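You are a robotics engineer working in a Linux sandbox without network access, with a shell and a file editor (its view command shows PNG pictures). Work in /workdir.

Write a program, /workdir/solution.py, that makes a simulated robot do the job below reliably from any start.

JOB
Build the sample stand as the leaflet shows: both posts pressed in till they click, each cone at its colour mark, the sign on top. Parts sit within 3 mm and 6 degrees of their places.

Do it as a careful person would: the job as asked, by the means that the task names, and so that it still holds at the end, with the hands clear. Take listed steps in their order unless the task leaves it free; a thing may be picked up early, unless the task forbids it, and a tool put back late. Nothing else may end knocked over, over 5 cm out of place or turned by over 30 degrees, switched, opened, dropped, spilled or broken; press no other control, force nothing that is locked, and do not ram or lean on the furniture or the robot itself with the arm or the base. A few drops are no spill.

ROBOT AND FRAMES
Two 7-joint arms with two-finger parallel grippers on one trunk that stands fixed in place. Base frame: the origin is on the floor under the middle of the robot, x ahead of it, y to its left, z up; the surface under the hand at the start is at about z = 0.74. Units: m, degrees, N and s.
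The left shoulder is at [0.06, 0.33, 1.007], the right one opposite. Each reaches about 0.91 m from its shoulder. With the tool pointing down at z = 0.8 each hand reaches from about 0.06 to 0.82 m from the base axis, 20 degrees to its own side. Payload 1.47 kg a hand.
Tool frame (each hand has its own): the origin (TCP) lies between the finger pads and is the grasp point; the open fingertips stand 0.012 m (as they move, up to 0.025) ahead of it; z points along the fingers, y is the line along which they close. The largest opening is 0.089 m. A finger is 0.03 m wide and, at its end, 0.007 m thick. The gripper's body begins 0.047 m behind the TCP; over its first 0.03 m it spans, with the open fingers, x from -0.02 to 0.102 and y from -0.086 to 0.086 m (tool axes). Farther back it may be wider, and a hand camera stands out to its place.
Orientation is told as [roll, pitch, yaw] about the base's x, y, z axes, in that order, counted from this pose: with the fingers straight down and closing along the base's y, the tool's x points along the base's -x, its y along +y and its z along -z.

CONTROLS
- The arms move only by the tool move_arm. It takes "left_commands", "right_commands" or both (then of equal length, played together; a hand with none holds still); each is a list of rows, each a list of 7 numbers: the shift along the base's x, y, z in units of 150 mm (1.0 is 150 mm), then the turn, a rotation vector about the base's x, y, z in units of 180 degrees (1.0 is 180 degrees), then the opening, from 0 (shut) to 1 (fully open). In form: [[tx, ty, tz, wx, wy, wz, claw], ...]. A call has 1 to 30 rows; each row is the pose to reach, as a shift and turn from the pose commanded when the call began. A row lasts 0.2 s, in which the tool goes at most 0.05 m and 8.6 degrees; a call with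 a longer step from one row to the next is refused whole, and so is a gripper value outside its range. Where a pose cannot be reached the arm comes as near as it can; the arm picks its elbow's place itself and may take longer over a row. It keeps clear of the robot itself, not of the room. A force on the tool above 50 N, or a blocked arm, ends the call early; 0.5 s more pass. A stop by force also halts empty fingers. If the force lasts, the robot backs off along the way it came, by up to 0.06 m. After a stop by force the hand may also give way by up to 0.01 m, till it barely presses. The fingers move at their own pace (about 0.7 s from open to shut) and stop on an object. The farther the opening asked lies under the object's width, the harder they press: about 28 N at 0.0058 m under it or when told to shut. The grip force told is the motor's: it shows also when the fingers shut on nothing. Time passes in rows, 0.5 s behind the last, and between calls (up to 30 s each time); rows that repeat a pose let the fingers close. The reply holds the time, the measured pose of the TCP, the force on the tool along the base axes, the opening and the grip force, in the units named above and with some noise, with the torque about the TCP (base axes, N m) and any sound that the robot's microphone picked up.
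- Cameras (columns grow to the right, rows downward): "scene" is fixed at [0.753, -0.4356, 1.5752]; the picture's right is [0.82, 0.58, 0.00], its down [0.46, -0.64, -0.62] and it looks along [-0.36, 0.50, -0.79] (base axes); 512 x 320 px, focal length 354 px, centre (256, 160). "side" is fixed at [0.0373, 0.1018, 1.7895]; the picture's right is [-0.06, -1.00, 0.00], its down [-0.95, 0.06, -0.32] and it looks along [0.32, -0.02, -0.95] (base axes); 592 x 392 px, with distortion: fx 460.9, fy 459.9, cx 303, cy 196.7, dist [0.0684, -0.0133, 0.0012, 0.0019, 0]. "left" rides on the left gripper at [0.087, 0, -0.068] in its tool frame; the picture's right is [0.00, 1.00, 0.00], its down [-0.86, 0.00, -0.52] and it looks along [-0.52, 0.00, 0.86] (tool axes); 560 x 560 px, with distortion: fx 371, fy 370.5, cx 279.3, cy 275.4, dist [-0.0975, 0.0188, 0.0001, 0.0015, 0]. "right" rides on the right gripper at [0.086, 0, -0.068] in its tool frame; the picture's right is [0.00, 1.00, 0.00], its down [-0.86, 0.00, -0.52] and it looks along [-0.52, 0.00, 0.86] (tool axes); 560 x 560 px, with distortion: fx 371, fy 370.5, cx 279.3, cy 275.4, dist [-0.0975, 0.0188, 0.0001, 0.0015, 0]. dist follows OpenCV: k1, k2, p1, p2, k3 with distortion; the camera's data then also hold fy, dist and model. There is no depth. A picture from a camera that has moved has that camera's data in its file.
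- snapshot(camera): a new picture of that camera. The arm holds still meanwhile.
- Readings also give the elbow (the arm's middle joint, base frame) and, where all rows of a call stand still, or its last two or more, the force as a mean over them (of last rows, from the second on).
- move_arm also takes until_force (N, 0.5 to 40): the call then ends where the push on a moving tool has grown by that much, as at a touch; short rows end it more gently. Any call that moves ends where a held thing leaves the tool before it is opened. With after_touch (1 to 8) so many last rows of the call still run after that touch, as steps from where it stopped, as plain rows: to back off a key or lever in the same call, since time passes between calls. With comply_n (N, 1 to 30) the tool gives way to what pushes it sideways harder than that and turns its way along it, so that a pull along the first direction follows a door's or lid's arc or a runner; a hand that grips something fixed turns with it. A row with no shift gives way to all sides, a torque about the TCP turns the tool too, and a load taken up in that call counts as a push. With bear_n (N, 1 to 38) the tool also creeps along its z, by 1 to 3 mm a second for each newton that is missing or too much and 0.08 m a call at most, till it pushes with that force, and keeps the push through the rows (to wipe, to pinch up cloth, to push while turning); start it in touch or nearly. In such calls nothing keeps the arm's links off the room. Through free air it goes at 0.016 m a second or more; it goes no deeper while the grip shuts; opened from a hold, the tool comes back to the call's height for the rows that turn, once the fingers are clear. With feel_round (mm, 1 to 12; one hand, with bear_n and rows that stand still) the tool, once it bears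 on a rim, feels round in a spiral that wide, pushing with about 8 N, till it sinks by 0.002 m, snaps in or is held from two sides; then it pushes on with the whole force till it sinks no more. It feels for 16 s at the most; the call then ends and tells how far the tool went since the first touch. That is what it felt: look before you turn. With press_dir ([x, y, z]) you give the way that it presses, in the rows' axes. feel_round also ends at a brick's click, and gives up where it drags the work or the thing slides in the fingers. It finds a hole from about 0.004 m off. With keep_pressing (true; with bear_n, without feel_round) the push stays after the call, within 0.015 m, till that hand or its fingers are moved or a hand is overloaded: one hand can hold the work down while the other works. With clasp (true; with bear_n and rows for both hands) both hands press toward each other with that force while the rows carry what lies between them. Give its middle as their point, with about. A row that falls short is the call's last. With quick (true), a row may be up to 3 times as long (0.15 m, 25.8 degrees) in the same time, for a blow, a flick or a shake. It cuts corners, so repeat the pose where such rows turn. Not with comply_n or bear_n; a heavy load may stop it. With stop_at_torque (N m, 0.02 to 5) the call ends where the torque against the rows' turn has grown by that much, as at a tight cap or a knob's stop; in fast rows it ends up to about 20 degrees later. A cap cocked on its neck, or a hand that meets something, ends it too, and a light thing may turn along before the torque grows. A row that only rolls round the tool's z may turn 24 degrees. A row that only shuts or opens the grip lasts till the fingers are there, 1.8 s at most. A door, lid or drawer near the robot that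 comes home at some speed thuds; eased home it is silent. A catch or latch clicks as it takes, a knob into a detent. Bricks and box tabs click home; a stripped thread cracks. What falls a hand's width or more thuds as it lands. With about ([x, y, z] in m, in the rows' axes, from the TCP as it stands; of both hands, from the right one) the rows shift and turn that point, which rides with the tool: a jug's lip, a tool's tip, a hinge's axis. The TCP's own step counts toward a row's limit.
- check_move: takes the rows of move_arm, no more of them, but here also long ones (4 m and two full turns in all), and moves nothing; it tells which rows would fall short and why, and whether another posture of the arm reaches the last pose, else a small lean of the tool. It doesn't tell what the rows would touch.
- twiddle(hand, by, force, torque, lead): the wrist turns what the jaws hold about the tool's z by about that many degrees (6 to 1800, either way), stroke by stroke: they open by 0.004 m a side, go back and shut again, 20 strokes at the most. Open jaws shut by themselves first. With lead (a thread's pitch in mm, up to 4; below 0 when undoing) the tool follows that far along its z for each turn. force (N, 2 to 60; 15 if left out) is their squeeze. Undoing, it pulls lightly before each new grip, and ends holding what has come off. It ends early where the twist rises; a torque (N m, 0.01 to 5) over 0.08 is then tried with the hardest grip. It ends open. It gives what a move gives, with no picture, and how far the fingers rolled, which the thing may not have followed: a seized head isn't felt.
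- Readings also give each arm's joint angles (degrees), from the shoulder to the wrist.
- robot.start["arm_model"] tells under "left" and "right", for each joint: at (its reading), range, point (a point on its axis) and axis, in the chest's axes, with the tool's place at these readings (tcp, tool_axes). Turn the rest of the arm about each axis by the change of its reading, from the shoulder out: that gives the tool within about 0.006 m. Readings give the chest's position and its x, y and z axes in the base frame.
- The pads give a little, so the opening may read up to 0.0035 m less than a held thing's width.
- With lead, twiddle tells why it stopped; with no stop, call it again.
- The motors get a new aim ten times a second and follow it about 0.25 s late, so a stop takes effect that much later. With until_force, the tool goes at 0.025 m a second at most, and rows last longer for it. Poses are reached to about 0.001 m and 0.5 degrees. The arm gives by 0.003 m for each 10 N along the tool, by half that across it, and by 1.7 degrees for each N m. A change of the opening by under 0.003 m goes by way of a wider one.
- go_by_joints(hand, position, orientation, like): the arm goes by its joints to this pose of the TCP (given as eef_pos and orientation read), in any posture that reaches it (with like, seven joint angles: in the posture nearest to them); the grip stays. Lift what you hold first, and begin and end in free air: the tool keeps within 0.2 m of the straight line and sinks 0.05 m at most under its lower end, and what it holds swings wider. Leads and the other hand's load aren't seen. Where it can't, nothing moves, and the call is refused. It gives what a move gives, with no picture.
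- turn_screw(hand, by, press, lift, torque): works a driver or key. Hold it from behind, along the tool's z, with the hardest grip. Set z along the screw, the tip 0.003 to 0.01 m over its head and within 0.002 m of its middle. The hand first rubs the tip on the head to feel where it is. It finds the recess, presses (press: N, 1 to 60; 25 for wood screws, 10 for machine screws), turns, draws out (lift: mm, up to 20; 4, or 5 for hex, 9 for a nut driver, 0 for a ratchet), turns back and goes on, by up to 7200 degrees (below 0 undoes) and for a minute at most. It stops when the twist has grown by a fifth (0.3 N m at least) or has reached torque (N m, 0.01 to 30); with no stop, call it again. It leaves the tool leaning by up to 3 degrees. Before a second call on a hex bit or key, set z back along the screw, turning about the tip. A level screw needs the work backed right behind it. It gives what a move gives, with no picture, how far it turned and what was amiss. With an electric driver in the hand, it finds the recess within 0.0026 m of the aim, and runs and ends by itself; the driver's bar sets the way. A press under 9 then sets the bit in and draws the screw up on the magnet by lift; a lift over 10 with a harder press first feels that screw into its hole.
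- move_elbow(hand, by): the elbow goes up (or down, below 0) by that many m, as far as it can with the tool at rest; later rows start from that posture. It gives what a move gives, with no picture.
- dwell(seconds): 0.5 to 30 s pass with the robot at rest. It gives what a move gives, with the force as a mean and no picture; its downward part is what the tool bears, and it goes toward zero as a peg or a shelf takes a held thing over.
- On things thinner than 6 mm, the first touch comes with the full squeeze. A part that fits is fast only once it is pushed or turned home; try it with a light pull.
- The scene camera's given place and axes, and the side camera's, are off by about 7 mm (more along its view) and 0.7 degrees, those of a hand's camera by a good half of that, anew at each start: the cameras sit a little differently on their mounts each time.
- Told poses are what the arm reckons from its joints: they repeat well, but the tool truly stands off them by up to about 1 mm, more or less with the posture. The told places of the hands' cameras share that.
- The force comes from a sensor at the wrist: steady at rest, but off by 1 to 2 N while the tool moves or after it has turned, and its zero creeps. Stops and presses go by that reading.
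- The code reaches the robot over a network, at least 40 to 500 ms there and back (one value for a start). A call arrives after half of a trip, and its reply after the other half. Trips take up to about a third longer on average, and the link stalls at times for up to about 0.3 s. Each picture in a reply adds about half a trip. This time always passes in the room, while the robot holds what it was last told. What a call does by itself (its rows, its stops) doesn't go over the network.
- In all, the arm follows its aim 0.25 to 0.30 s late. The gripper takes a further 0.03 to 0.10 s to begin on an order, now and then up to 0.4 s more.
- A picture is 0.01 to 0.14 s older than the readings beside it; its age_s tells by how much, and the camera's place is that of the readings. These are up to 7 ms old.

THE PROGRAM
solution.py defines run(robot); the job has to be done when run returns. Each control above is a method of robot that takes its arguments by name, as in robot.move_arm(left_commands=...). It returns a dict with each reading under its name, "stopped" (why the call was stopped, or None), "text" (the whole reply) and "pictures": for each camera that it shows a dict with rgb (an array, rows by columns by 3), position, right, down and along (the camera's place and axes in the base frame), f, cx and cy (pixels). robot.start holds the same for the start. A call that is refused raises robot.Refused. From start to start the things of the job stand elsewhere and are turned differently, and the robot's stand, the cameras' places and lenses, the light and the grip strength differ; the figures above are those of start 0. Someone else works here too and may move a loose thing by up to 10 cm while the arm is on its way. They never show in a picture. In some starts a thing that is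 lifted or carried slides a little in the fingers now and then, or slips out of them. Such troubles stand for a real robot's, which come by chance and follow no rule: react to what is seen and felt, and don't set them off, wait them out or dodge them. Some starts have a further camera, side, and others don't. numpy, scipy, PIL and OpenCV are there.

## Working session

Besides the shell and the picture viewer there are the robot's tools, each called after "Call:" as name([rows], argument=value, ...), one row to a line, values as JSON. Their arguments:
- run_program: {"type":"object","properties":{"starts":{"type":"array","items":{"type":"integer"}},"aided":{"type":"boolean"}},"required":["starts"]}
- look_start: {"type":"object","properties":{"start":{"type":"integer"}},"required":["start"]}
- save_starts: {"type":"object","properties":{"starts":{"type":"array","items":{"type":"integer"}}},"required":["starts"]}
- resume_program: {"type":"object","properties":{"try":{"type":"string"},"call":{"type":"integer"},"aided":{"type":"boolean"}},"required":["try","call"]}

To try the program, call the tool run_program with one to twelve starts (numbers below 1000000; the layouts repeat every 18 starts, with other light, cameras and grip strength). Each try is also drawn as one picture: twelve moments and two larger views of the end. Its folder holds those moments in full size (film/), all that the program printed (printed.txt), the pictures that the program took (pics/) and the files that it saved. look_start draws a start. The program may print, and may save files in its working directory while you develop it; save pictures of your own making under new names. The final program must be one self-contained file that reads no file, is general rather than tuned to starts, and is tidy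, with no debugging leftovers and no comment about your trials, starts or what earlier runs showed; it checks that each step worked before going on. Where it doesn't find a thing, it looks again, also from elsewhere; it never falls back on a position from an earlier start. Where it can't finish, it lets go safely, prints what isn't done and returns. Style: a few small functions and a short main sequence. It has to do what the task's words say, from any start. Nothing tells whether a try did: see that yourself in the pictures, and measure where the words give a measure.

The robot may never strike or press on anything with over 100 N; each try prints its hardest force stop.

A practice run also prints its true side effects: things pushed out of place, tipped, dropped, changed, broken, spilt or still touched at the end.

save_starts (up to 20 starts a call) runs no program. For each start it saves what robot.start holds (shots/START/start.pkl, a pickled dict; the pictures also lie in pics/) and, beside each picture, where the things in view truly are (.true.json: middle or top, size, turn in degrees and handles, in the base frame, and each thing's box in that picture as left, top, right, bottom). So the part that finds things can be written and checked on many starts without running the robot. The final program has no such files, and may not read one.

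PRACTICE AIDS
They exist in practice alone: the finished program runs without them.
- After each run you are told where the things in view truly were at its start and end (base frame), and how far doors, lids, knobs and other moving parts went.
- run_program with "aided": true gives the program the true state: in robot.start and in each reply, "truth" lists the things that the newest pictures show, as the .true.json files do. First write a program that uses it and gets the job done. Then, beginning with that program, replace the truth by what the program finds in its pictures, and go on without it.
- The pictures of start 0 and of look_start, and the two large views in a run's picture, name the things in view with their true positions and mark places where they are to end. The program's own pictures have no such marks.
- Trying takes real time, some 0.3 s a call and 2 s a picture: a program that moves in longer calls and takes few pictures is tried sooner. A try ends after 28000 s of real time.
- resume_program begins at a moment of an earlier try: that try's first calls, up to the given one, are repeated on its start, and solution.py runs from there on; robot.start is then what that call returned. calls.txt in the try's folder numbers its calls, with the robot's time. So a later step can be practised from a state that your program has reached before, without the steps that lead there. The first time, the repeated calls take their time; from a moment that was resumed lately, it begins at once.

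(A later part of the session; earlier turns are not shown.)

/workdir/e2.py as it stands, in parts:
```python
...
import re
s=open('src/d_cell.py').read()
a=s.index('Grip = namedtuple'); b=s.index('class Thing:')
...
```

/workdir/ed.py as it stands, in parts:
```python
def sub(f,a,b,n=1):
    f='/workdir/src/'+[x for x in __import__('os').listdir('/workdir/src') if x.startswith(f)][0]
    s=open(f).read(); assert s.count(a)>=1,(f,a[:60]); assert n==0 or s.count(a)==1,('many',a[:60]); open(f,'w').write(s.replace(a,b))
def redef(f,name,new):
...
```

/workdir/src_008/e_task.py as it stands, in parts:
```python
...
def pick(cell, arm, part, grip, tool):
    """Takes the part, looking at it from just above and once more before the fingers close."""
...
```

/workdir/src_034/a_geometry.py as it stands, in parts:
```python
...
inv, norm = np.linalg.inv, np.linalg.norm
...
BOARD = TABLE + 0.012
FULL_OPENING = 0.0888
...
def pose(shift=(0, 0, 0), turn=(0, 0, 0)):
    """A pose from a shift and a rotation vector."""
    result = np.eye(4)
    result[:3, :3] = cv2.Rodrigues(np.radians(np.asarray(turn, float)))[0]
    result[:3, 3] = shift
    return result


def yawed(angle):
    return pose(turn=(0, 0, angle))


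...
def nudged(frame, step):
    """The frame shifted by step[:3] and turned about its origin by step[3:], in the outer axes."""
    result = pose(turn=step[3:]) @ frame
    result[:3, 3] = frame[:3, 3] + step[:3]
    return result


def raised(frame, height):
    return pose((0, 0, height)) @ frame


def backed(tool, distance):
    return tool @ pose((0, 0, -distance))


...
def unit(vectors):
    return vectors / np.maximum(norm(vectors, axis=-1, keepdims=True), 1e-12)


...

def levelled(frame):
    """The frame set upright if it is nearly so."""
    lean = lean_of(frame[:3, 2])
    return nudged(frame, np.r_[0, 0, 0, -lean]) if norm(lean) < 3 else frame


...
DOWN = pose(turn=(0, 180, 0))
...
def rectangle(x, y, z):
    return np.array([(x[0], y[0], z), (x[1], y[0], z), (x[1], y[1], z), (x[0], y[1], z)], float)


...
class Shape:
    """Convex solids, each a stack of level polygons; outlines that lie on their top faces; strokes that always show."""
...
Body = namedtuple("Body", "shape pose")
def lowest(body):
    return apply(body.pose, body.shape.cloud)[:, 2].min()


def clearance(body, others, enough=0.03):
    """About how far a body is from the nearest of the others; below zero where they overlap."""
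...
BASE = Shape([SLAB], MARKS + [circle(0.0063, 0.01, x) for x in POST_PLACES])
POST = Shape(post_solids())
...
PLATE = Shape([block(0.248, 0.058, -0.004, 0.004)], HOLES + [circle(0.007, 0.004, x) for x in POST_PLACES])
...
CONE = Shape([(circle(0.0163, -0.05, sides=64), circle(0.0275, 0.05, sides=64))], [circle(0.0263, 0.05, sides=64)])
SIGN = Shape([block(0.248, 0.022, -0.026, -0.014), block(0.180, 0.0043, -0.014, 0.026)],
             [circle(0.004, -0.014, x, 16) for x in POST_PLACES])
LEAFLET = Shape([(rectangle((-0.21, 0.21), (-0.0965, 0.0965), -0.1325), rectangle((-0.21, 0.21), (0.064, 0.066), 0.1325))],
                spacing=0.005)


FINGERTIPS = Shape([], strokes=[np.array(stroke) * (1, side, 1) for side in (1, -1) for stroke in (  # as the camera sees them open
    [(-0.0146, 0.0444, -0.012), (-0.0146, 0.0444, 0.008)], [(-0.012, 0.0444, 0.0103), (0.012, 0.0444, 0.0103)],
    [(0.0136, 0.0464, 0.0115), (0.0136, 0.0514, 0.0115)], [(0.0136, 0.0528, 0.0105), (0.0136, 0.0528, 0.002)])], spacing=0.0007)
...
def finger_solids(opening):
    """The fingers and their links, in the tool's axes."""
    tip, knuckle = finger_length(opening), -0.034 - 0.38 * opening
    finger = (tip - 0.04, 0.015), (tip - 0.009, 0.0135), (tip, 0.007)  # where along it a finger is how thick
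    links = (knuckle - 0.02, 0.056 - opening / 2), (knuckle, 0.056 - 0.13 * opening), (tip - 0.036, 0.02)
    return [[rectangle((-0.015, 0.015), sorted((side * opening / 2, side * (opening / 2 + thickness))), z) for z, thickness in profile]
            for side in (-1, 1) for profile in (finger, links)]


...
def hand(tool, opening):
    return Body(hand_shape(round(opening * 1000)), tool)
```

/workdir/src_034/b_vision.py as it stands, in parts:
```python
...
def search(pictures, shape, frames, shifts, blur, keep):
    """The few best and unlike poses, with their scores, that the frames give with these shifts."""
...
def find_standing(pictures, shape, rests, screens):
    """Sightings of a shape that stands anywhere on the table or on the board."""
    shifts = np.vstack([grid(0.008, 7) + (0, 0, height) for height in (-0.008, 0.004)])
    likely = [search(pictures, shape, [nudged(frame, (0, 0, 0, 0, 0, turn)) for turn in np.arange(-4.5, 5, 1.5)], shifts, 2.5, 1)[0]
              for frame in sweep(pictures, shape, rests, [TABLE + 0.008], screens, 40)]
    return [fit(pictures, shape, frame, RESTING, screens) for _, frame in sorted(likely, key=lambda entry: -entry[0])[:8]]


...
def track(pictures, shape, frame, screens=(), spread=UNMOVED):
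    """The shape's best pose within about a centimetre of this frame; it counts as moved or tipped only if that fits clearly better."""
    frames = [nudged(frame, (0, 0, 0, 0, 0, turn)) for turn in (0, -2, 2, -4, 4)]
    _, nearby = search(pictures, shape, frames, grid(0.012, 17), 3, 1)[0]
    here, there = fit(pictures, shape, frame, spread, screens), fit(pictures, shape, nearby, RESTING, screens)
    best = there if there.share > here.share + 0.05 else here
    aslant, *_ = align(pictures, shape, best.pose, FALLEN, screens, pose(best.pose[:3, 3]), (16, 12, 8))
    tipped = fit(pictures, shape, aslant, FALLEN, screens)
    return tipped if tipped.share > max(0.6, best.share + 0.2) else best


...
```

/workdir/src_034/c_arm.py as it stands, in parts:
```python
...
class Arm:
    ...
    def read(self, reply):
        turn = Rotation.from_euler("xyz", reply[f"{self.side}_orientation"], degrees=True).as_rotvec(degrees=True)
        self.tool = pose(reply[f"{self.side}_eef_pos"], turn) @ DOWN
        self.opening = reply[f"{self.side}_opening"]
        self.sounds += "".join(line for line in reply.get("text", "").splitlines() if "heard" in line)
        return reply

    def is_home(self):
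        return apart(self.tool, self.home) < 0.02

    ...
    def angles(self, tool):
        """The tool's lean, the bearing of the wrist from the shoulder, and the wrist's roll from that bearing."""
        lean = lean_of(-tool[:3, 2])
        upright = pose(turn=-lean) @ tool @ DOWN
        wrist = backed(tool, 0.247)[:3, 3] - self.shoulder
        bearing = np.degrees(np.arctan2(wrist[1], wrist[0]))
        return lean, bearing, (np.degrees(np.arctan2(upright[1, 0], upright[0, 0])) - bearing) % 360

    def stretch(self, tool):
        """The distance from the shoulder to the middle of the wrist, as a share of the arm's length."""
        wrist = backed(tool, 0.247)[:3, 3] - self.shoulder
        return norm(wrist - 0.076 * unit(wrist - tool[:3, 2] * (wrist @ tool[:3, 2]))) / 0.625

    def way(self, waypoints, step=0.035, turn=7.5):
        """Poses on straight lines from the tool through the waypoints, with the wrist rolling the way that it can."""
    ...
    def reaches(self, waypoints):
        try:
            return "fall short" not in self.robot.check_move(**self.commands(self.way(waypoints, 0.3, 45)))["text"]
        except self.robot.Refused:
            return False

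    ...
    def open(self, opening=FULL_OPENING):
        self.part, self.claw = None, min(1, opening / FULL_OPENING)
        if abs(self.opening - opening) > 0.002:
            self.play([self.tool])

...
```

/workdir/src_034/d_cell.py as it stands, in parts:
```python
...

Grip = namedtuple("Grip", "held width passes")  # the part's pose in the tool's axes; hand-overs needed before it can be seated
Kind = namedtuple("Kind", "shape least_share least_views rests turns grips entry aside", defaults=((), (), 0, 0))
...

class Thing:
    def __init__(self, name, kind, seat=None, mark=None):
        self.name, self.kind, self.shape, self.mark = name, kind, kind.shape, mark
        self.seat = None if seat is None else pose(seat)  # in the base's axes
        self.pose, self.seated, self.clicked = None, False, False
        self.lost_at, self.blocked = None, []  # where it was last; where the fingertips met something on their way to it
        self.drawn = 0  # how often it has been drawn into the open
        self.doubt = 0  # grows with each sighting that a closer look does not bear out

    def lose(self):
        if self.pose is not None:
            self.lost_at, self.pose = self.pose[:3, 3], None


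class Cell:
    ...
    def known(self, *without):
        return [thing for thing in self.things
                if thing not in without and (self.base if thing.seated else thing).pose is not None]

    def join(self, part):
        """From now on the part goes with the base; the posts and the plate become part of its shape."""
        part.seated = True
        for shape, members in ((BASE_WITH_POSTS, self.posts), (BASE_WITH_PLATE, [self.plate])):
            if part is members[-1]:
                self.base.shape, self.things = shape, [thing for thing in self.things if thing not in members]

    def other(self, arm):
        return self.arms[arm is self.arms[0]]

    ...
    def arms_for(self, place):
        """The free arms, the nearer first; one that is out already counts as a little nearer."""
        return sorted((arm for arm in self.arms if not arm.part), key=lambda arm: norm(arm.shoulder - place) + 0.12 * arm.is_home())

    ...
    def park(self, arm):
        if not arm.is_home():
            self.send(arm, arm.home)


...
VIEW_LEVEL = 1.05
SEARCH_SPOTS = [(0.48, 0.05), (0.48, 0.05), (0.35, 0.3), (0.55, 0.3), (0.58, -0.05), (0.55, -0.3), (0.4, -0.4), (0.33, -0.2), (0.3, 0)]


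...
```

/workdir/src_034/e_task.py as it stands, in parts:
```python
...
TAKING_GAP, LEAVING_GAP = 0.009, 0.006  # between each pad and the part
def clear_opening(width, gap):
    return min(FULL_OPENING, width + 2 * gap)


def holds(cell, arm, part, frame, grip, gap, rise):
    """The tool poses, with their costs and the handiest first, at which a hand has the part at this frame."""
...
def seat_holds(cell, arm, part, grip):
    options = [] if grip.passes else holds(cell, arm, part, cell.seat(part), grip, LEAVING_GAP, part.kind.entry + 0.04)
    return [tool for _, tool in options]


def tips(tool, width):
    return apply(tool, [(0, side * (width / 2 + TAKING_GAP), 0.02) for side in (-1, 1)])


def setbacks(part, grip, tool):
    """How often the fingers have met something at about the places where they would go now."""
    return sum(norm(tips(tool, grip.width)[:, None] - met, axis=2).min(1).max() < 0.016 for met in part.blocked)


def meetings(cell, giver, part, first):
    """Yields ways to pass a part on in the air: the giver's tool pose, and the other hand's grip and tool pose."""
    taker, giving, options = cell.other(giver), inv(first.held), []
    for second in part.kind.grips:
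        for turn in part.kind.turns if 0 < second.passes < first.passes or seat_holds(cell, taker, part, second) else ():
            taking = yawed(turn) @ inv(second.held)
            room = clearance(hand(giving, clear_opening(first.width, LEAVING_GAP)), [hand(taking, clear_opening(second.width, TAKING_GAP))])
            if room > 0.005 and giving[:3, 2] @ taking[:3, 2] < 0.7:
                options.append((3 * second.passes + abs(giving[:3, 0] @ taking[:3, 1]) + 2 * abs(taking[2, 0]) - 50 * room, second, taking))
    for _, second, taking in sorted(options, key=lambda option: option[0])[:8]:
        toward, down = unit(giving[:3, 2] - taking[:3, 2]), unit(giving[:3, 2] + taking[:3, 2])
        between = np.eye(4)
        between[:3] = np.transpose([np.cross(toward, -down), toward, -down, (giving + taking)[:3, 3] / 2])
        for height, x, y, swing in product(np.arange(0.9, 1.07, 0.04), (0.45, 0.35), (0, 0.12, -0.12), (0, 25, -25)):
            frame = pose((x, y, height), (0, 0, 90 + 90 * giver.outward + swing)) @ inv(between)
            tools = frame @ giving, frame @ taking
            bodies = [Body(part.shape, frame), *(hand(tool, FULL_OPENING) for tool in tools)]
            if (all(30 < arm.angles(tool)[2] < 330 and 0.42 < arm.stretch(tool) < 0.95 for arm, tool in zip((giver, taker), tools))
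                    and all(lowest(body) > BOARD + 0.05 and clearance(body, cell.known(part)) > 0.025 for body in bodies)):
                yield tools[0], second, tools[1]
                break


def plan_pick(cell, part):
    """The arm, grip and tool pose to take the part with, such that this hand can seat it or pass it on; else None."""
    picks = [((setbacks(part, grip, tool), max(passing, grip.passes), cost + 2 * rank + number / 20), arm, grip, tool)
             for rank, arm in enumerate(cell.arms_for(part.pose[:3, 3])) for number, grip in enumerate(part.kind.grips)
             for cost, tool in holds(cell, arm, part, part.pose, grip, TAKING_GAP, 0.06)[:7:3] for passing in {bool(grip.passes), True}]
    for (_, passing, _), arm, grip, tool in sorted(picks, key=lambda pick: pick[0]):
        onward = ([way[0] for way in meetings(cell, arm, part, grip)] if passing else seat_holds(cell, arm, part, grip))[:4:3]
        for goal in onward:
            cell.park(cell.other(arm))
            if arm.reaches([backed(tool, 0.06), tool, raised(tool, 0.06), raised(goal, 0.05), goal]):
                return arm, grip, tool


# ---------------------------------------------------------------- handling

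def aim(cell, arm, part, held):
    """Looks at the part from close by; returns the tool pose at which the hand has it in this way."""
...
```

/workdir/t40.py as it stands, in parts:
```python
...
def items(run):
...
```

```bash
cd /workdir && python - <<'E'
from ed import *
s=open('src/d_cell.py').read()
a=s.index('Grip = namedtuple'); b=s.index('class Thing:')
s=s[:a]+'''# held: the part's pose in the tool's axes; passes: hand-overs that it needs before it can be seated
Grip = namedtuple("Grip", "held width passes")
# least_share, least_views: what a sighting needs; rests: how it stands, and how it may lie; turns: those that leave it the same
# entry: how far over its seat it engages; aside: how far off it is held for the camera to see the stand
Kind = namedtuple("Kind", "shape least_share least_views rests turns grips entry aside", defaults=((), (), 0, 0))
ROUND, ENDWISE, LEANS = range(0, 360, 15), (0, 180), (0, 20, -20)


def grip_at(point, width, lean=0, depth=0.0, spin=0, roll=0, passes=0):
    """A grip across a part's y axis, rolled about its x axis, at a point that lies so deep ahead of the TCP."""
    tool = pose(point, (roll, 0, 0)) @ pose(turn=(0, lean, 0)) @ DOWN @ yawed(spin)
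    return Grip(inv(backed(tool, depth)), width, passes)


def pickups(point, width, depth, leans=LEANS, square=0, roll=0, passes=1):
    """Grips for a part that has fallen; a hand that leans from the square direction stays higher."""
    return [grip_at(point, width, square + lean, depth + abs(lean) / 3600, spin, roll, passes)
            for lean in leans for spin in (0, 180)]


def post_grips():
    grips = [grip_at((0, 0, height), 0.013, lean) for height in (0.0495, 0.068) for lean in LEANS]
    for height in (-0.003, 0.019, 0.042, 0.065):
        grips += pickups((0, 0, height), 0.013, 0.019 + height / 40, square=93, passes=1 + (height > 0.03))
    for height in (-0.045, -0.068):
        grips += pickups((0, 0, height), 0.022, 0.017, square=93)
    return grips


def plate_grips():
    grips = [grip_at((along, 0, 0), 0.058, lean, depth) for along, lean, depth in product((0.012, 0.05, -0.05), LEANS, (0.01, 0.019))]
    return grips + pickups((0.1, 0, 0), 0.058, 0.019, (0, 20, 40)) + pickups((0.031, 0.026, 0), 0.008, 0, roll=-90)


def cone_grips():
    grips = [grip_at((0, 0, 0.045), 0.054, lean) for lean in LEANS]
    for height in (-0.012, -0.035, -0.052, 0.012, 0.035, 0.052):
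        width = min(0.055, 0.047 + 0.22 * height)
        grips += pickups((0, 0, height), width, 0.0135, (*LEANS, 35, -35), square=84, passes=1 + (height > 0.03))
    return grips + pickups((0, 0, -0.035), 0.038, 0, (20, 40), square=180)


def sign_grips():
    grips = [grip_at((-0.038, 0, 0.017 + abs(lean) / 8000), 0.0043, lean) for lean in LEANS]
    for width, depth, roll in ((0.022, 0.02, 0), (0.012, 0.019, 90), (0.012, 0.019, -90)):
        grips += pickups((0.111, 0, -0.02), width, depth, (0, 20, 40), roll=roll)
    return grips


def resting(height, yaws=(0,), turn=(0, 0, 0)):
    return [yawed(yaw) @ pose((0, 0, height), turn) for yaw in yaws]


BASES = Kind(BASE, 0.6, 0.6, [resting(0.01, range(0, 360, 8))])
LEAFLETS = Kind(LEAFLET, 0.6, 0.3, [resting(0.1305, range(-120, -59, 4))])
POSTS = Kind(POST, 0.42, 1.1, [resting(0.0855), resting(0.009, range(0, 360, 8), (0, 93, 0))],
             ROUND, post_grips(), entry=0.014)
PLATES = Kind(PLATE, 0.65, 1.1, [resting(0.014, range(0, 180, 6)), resting(0.029, range(0, 360, 6), (70, 0, 0))],
              ENDWISE, plate_grips(), entry=0.104, aside=0.135)
CONES = Kind(CONE, 0.5, 1.1, [resting(0.05), resting(0.0217, range(0, 360, 12), (0, 83.6, 0)) + resting(0.05, turn=(0, 180, 0))],
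             ROUND, cone_grips(), entry=0.053)
SIGNS = Kind(SIGN, 0.5, 1.1, [resting(0.028, range(0, 180, 6)), resting(0.009, range(0, 360, 6), (96, 0, 0))],
             ENDWISE, sign_grips(), entry=0.014, aside=0.08)


'''+s[b:]
open('src/d_cell.py','w').write(s)
sub('d','''    grips = [grip_at((along, 0, 0), 0.058, lean, depth) for along, lean, depth in product((0.012, 0.05, -0.05), LEANS, (0.01, 0.019))]''',
'''    grips = [grip_at((along, 0, 0), 0.058, lean, depth)
             for along in (0.012, 0.05, -0.05) for lean in LEANS for depth in (0.01, 0.019)]''')
sub('d','''        return sorted((arm for arm in self.arms if not arm.part), key=lambda arm: norm(arm.shoulder - place) + 0.12 * arm.is_home())''',
'''        free = [arm for arm in self.arms if not arm.part]
        return sorted(free, key=lambda arm: norm(arm.shoulder - place) + 0.12 * arm.is_home())''')
sub('d','''(0.55, 0.3), (0.58, -0.05), (0.55, -0.3)''','''(0.55, 0.3), (0.58, -0.05),
                (0.55, -0.3)''')
sub('a','''FINGERTIPS = Shape([], strokes=[np.array(stroke) * (1, side, 1) for side in (1, -1) for stroke in (  # as the camera sees them open
''','''# the edges of the open fingertips that the hand's camera sees
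FINGERTIPS = Shape([], strokes=[np.array(stroke) * (1, side, 1) for side in (1, -1) for stroke in (
''')
sub('a','''                spacing=0.005)


# the edges''','''                spacing=0.005)
# the edges''')
sub('a','''    return [[rectangle((-0.015, 0.015), sorted((side * opening / 2, side * (opening / 2 + thickness))), z) for z, thickness in profile]
            for side''','''    return [[rectangle((-0.015, 0.015), sorted((side * opening / 2, side * (opening / 2 + thick))), z) for z, thick in profile]
            for side''')
sub('a','''def levelled(frame):''','''def spun(frame, angles):
    """The frame turned about the upright through its origin by each of these angles."""
    return [nudged(frame, (0, 0, 0, 0, 0, angle)) for angle in angles]


def levelled(frame):''')
sub('b','''[nudged(frame, (0, 0, 0, 0, 0, turn)) for turn in np.arange(-4.5, 5, 1.5)]''','''spun(frame, np.arange(-4.5, 5, 1.5))''')
sub('b','''    """The shape's best pose within about a centimetre of this frame; it counts as moved or tipped only if that fits clearly better."""
    frames = [nudged(frame, (0, 0, 0, 0, 0, turn)) for turn in (0, -2, 2, -4, 4)]
    _, nearby = search(pictures, shape, frames, grid''','''    """The shape's pose within about a centimetre of this frame; moved or tipped only if that fits clearly better."""
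    _, nearby = search(pictures, shape, spun(frame, (0, -2, 2, -4, 4)), grid''')
redef('e','meetings','''
def second_grips(cell, taker, part, first):
    """The best grips that fit on the part beside the first one, each with its tool pose in the part's axes."""
    giving, options = hand(inv(first.held), clear_opening(first.width, LEAVING_GAP)), []
    for second in part.kind.grips:
        if 0 < second.passes < first.passes or seat_holds(cell, taker, part, second):
            for taking in (yawed(turn) @ inv(second.held) for turn in part.kind.turns):
                room = clearance(giving, [hand(taking, clear_opening(second.width, TAKING_GAP))])
                if room > 0.005 and giving.pose[:3, 2] @ taking[:3, 2] < 0.7:
                    awkward = abs(giving.pose[:3, 0] @ taking[:3, 1]) + 2 * abs(taking[2, 0])
                    options.append((3 * second.passes + awkward - 50 * room, second, taking))
    return [option[1:] for option in sorted(options, key=lambda option: option[0])[:8]]


def meetings(cell, giver, part, first):
    """Yields ways to pass a part on in the air: the giver's tool pose, and the other hand's grip and tool pose."""
    taker, giving = cell.other(giver), inv(first.held)
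    for second, taking in second_grips(cell, taker, part, first):
        toward, down = unit(giving[:3, 2] - taking[:3, 2]), unit(giving[:3, 2] + taking[:3, 2])
        between = np.eye(4)
        between[:3] = np.transpose([np.cross(toward, -down), toward, -down, (giving + taking)[:3, 3] / 2])
        for height, x, y, swing in product(np.arange(0.9, 1.07, 0.04), (0.45, 0.35), (0, 0.12, -0.12), (0, 25, -25)):
            frame = pose((x, y, height), (0, 0, 90 + 90 * giver.outward + swing)) @ inv(between)
            tools = {giver: frame @ giving, taker: frame @ taking}
            bodies = [Body(part.shape, frame), *(hand(tool, FULL_OPENING) for tool in tools.values())]
            if (all(30 < arm.angles(tool)[2] < 330 and 0.42 < arm.stretch(tool) < 0.95 for arm, tool in tools.items())
                    and all(lowest(body) > BOARD + 0.05 and clearance(body, cell.known(part)) > 0.025 for body in bodies)):
                yield tools[giver], second, tools[taker]
                break
''')
redef('e','plan_pick','''
def plan_pick(cell, part):
    """The arm, grip and tool pose to take the part with, such that this hand can seat it or pass it on; else None."""
    picks = [((setbacks(part, grip, tool), max(passing, grip.passes), cost + 2 * rank + number / 20), arm, grip, tool)
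             for rank, arm in enumerate(cell.arms_for(part.pose[:3, 3]))
             for number, grip in enumerate(part.kind.grips)
             for cost, tool in holds(cell, arm, part, part.pose, grip, TAKING_GAP, 0.06)[:7:3]
             for passing in {bool(grip.passes), True}]
    for (_, passing, _), arm, grip, tool in sorted(picks, key=lambda pick: pick[0]):
        onward = [way[0] for way in meetings(cell, arm, part, grip)] if passing else seat_holds(cell, arm, part, grip)
        for goal in onward[:4:3]:
            cell.park(cell.other(arm))
            if arm.reaches([backed(tool, 0.06), tool, raised(tool, 0.06), raised(goal, 0.05), goal]):
                return arm, grip, tool
    return None
''')
sub('e','''def tips(tool, width):
''','''def tips(tool, width):
    """Where the fingertips are on their way round something this wide."""
''')
E
python - <<'E'
import glob
def load(d):
    g={}; exec(''.join(open(f).read() for f in sorted(glob.glob(f'/workdir/{d}/[a-y]_*.py'))),g); return g
import numpy as np
a,b=load('src_034'),load('src')
for k in ('POSTS','PLATES','CONES','SIGNS'):
    print(k,len(a[k].grips)==len(b[k].grips) and all(np.allclose(x.held,y.held) and x[1:]==y[1:] for x,y in zip(a[k].grips,b[k].grips)),a[k][6:]==b[k][6:])
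E
awk 'length>130{print FILENAME": "FNR": "length}' src/[a-e]*.py; ./mk.sh drop.py; sed -n '/^def attempt/,$p' src/e_task.py
```

```text
POSTS True True
PLATES True True
CONES True True
SIGNS True True
1395 solution.py
def attempt(part, step, *arguments):
    try:
        step(*arguments)
    except Trouble as trouble:
        print(f"{part.name}: {trouble}")


def is_seated(cell, part):
    error = inv(cell.seat(part)) @ part.pose
    return (norm(error[:2, 3]) < 0.004 and abs(error[2, 3]) < 0.005 and norm(lean_of(error[:3, 2])) < 5
            and (part.kind.turns is ROUND or abs(error[0, 1]) < 0.05) and (part.clicked or part.kind is not POSTS))


def is_centred(cell, cone, picture, tolerance):
    """Whether a cone stands in the middle of its hole, measured against the stand in the same picture."""
    seat = track([picture], cell.base.shape, cell.base.pose, cell.known(cell.base)).pose @ cone.seat
    level = raised(cone.pose, (seat - cone.pose)[2, 3])
    return apart(fit([picture], CONE, level, (0.003, 0.003, 0.0007, 2, 2, 1), cell.known(cone)).pose, seat) < tolerance


def is_in_place(cell, part, tolerance):
    """Looks at a part; tells whether it is in its seat."""
    part.seated = False
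    picture = locate(cell, part)
    if is_seated(cell, part) and (part.kind is not CONES or is_centred(cell, part, picture, tolerance)):
        cell.join(part)
    return part.seated


def mount(cell, part):
    """Works on a part till a look at it shows it in its seat."""
    tries = 0
    while not is_in_place(cell, part, min(0.002 + 0.0005 * tries, 0.004)):
        if tries == 12:
            raise Trouble(f"the {part.name} could not be put in its place")
        if tries:
            locate(cell, cell.base)
        attempt(part, move_part, cell, part)
        tries += 1


def build(cell):
    """The leaflet's steps; the sign comes off again if a last look shows that a cone has been disturbed."""
    cones, spare_place = sorted(cell.cones, key=lambda cone: cone.pose[2, 2] > 0.9), cell.sign.pose  # lying ones first
    for part in [*cell.posts, cell.plate, *cones]:
        mount(cell, part)
    for again in range(3):
        if again:
            attempt(cell.sign, move_part, cell, cell.sign, spare_place)
        for part in [*cones, cell.sign]:
            mount(cell, part)
        if all(is_in_place(cell, cone, 0.003) for cone in cones):
            return
    raise Trouble("a cone does not stay in its place")


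def run(robot):
    cell = Cell(robot)
    try:
        survey(cell)
        build(cell)
        print("The stand is built.")
    except Exception as trouble:
        print(f"Stopped: {trouble}. Not in place:", ", ".join(part.name for part in cell.parts if not part.seated))
    try:
        for arm in cell.arms:
            cell.park(arm)
    except Trouble as trouble:
        print(f"The hands could not be parked: {trouble}.")
```

```bash
cd /workdir && ls && wc -l solution.py src/*.py && cat mk.sh drop.py
```

```text
__pycache__
b0a.txt
b0b.txt
b_v1a.txt
b_v1b.txt
b_v2a.txt
b_v2b.txt
bm.sh
calsets.pkl
d1.txt
d2.txt
drop.py
dv.py
e1.py
e2.py
e3.py
e4.py
e5.py
ed.py
extra.py
falls.pkl
hard.txt
held.pkl
lg.sh
lib0.py
m4.pkl
mk.sh
mont.py
mounts.pkl
pics
res.py
runs
shots
solution.py
src
src_008
src_012
src_014
src_024
src_034
start0
t1.py
t10.py
t11.py
t12.py
t13.py
t14.py
t15.py
t16.py
t17.py
t18.py
t19.py
t2.py
t20.py
t21.py
t22.py
t23.py
t24.py
t25.py
t26.py
t27.py
t28.py
t29.py
t3.py
t30.py
t31.py
t32.py
t33.py
t34.py
t35.py
t36.py
t37.py
t38.py
t39.py
t4.py
t40.py
t41.py
t42.py
t43.py
t44.py
t45.py
t46.py
t47.py
t48.py
t49.py
t5.py
t50.py
t51.py
t52.py
t53.py
t54.py
t6.py
t7.py
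t8.py
t9.py
tab.py
tl.py
v
v0.py
v1.py
v2.py
  1395 solution.py
   240 src/a_geometry.py
   274 src/b_vision.py
   141 src/c_arm.py
   291 src/d_cell.py
   349 src/e_task.py
    73 src/z_dev.py
  2763 total
#!/bin/bash
cd /workdir
if [ "$1" = final ]; then cat src/[a-y]_*.py > solution.py; else cat src/[a-y]_*.py src/z_dev.py $1 > solution.py; fi
python -m py_compile solution.py && wc -l solution.py

# ---- practice only: lets parts fall during the carry
import os as _os
_rng = np.random.default_rng(list(_os.urandom(8))); _dropped = set(); _DROP = {"post": 0.4, "hole": 0.7, "cone": 0.55, "sign": 0.9}
_commands = Arm.commands; _fit_in = fit_in; _travel = travel
def fit_in(cell, arm, part, tool):
    if part.name not in _dropped:
        _dropped.add(part.name); _st["drop"] = _rng.uniform(0.2, 1.0) if _rng.random() < _DROP[part.name[:4]] else None
    return _fit_in(cell, arm, part, tool)
_move = Arm.move
def _move2(s, *w):
    f = _st.pop("drop", None)
    if f is not None and s.part:
        tools = (s.way(w) + [w[-1]] * 2); k = min(int(f * (len(tools) - 2)), 21); tools = (tools + [w[-1]] * 3)[:k + 4]
        rows = s.commands(tools)[f"{s.side}_commands"]
        for r in rows[max(0, k - 1):k + 2]: r[6] = min(1, (s.opening + 0.02) / FULL_OPENING)
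        L("DROP", s.part.name, round(f, 2), fm(tools[k] @ s.grip.held)); print("DROP", s.part.name, round(f, 2), end="; ")
        s.read(s.robot.move_arm(**{f"{s.side}_commands": rows})); s.play([s.tool])
    return _move(s, *w)
Arm.move = _move2
_insert = insert; _missed = set()
def insert(arm, part, goal):
    if part.name not in _missed and part.kind is not CONES and _rng.random() < 0.15:
        a = _rng.uniform(0, 6.3); d = 0.0024 * np.array([np.cos(a), np.sin(a), 0]); L("MISS", d); print("MISS", part.name, end="; ")
        arm.move(pose(d) @ arm.tool)
    _missed.add(part.name)
    return _insert(arm, part, goal)
```

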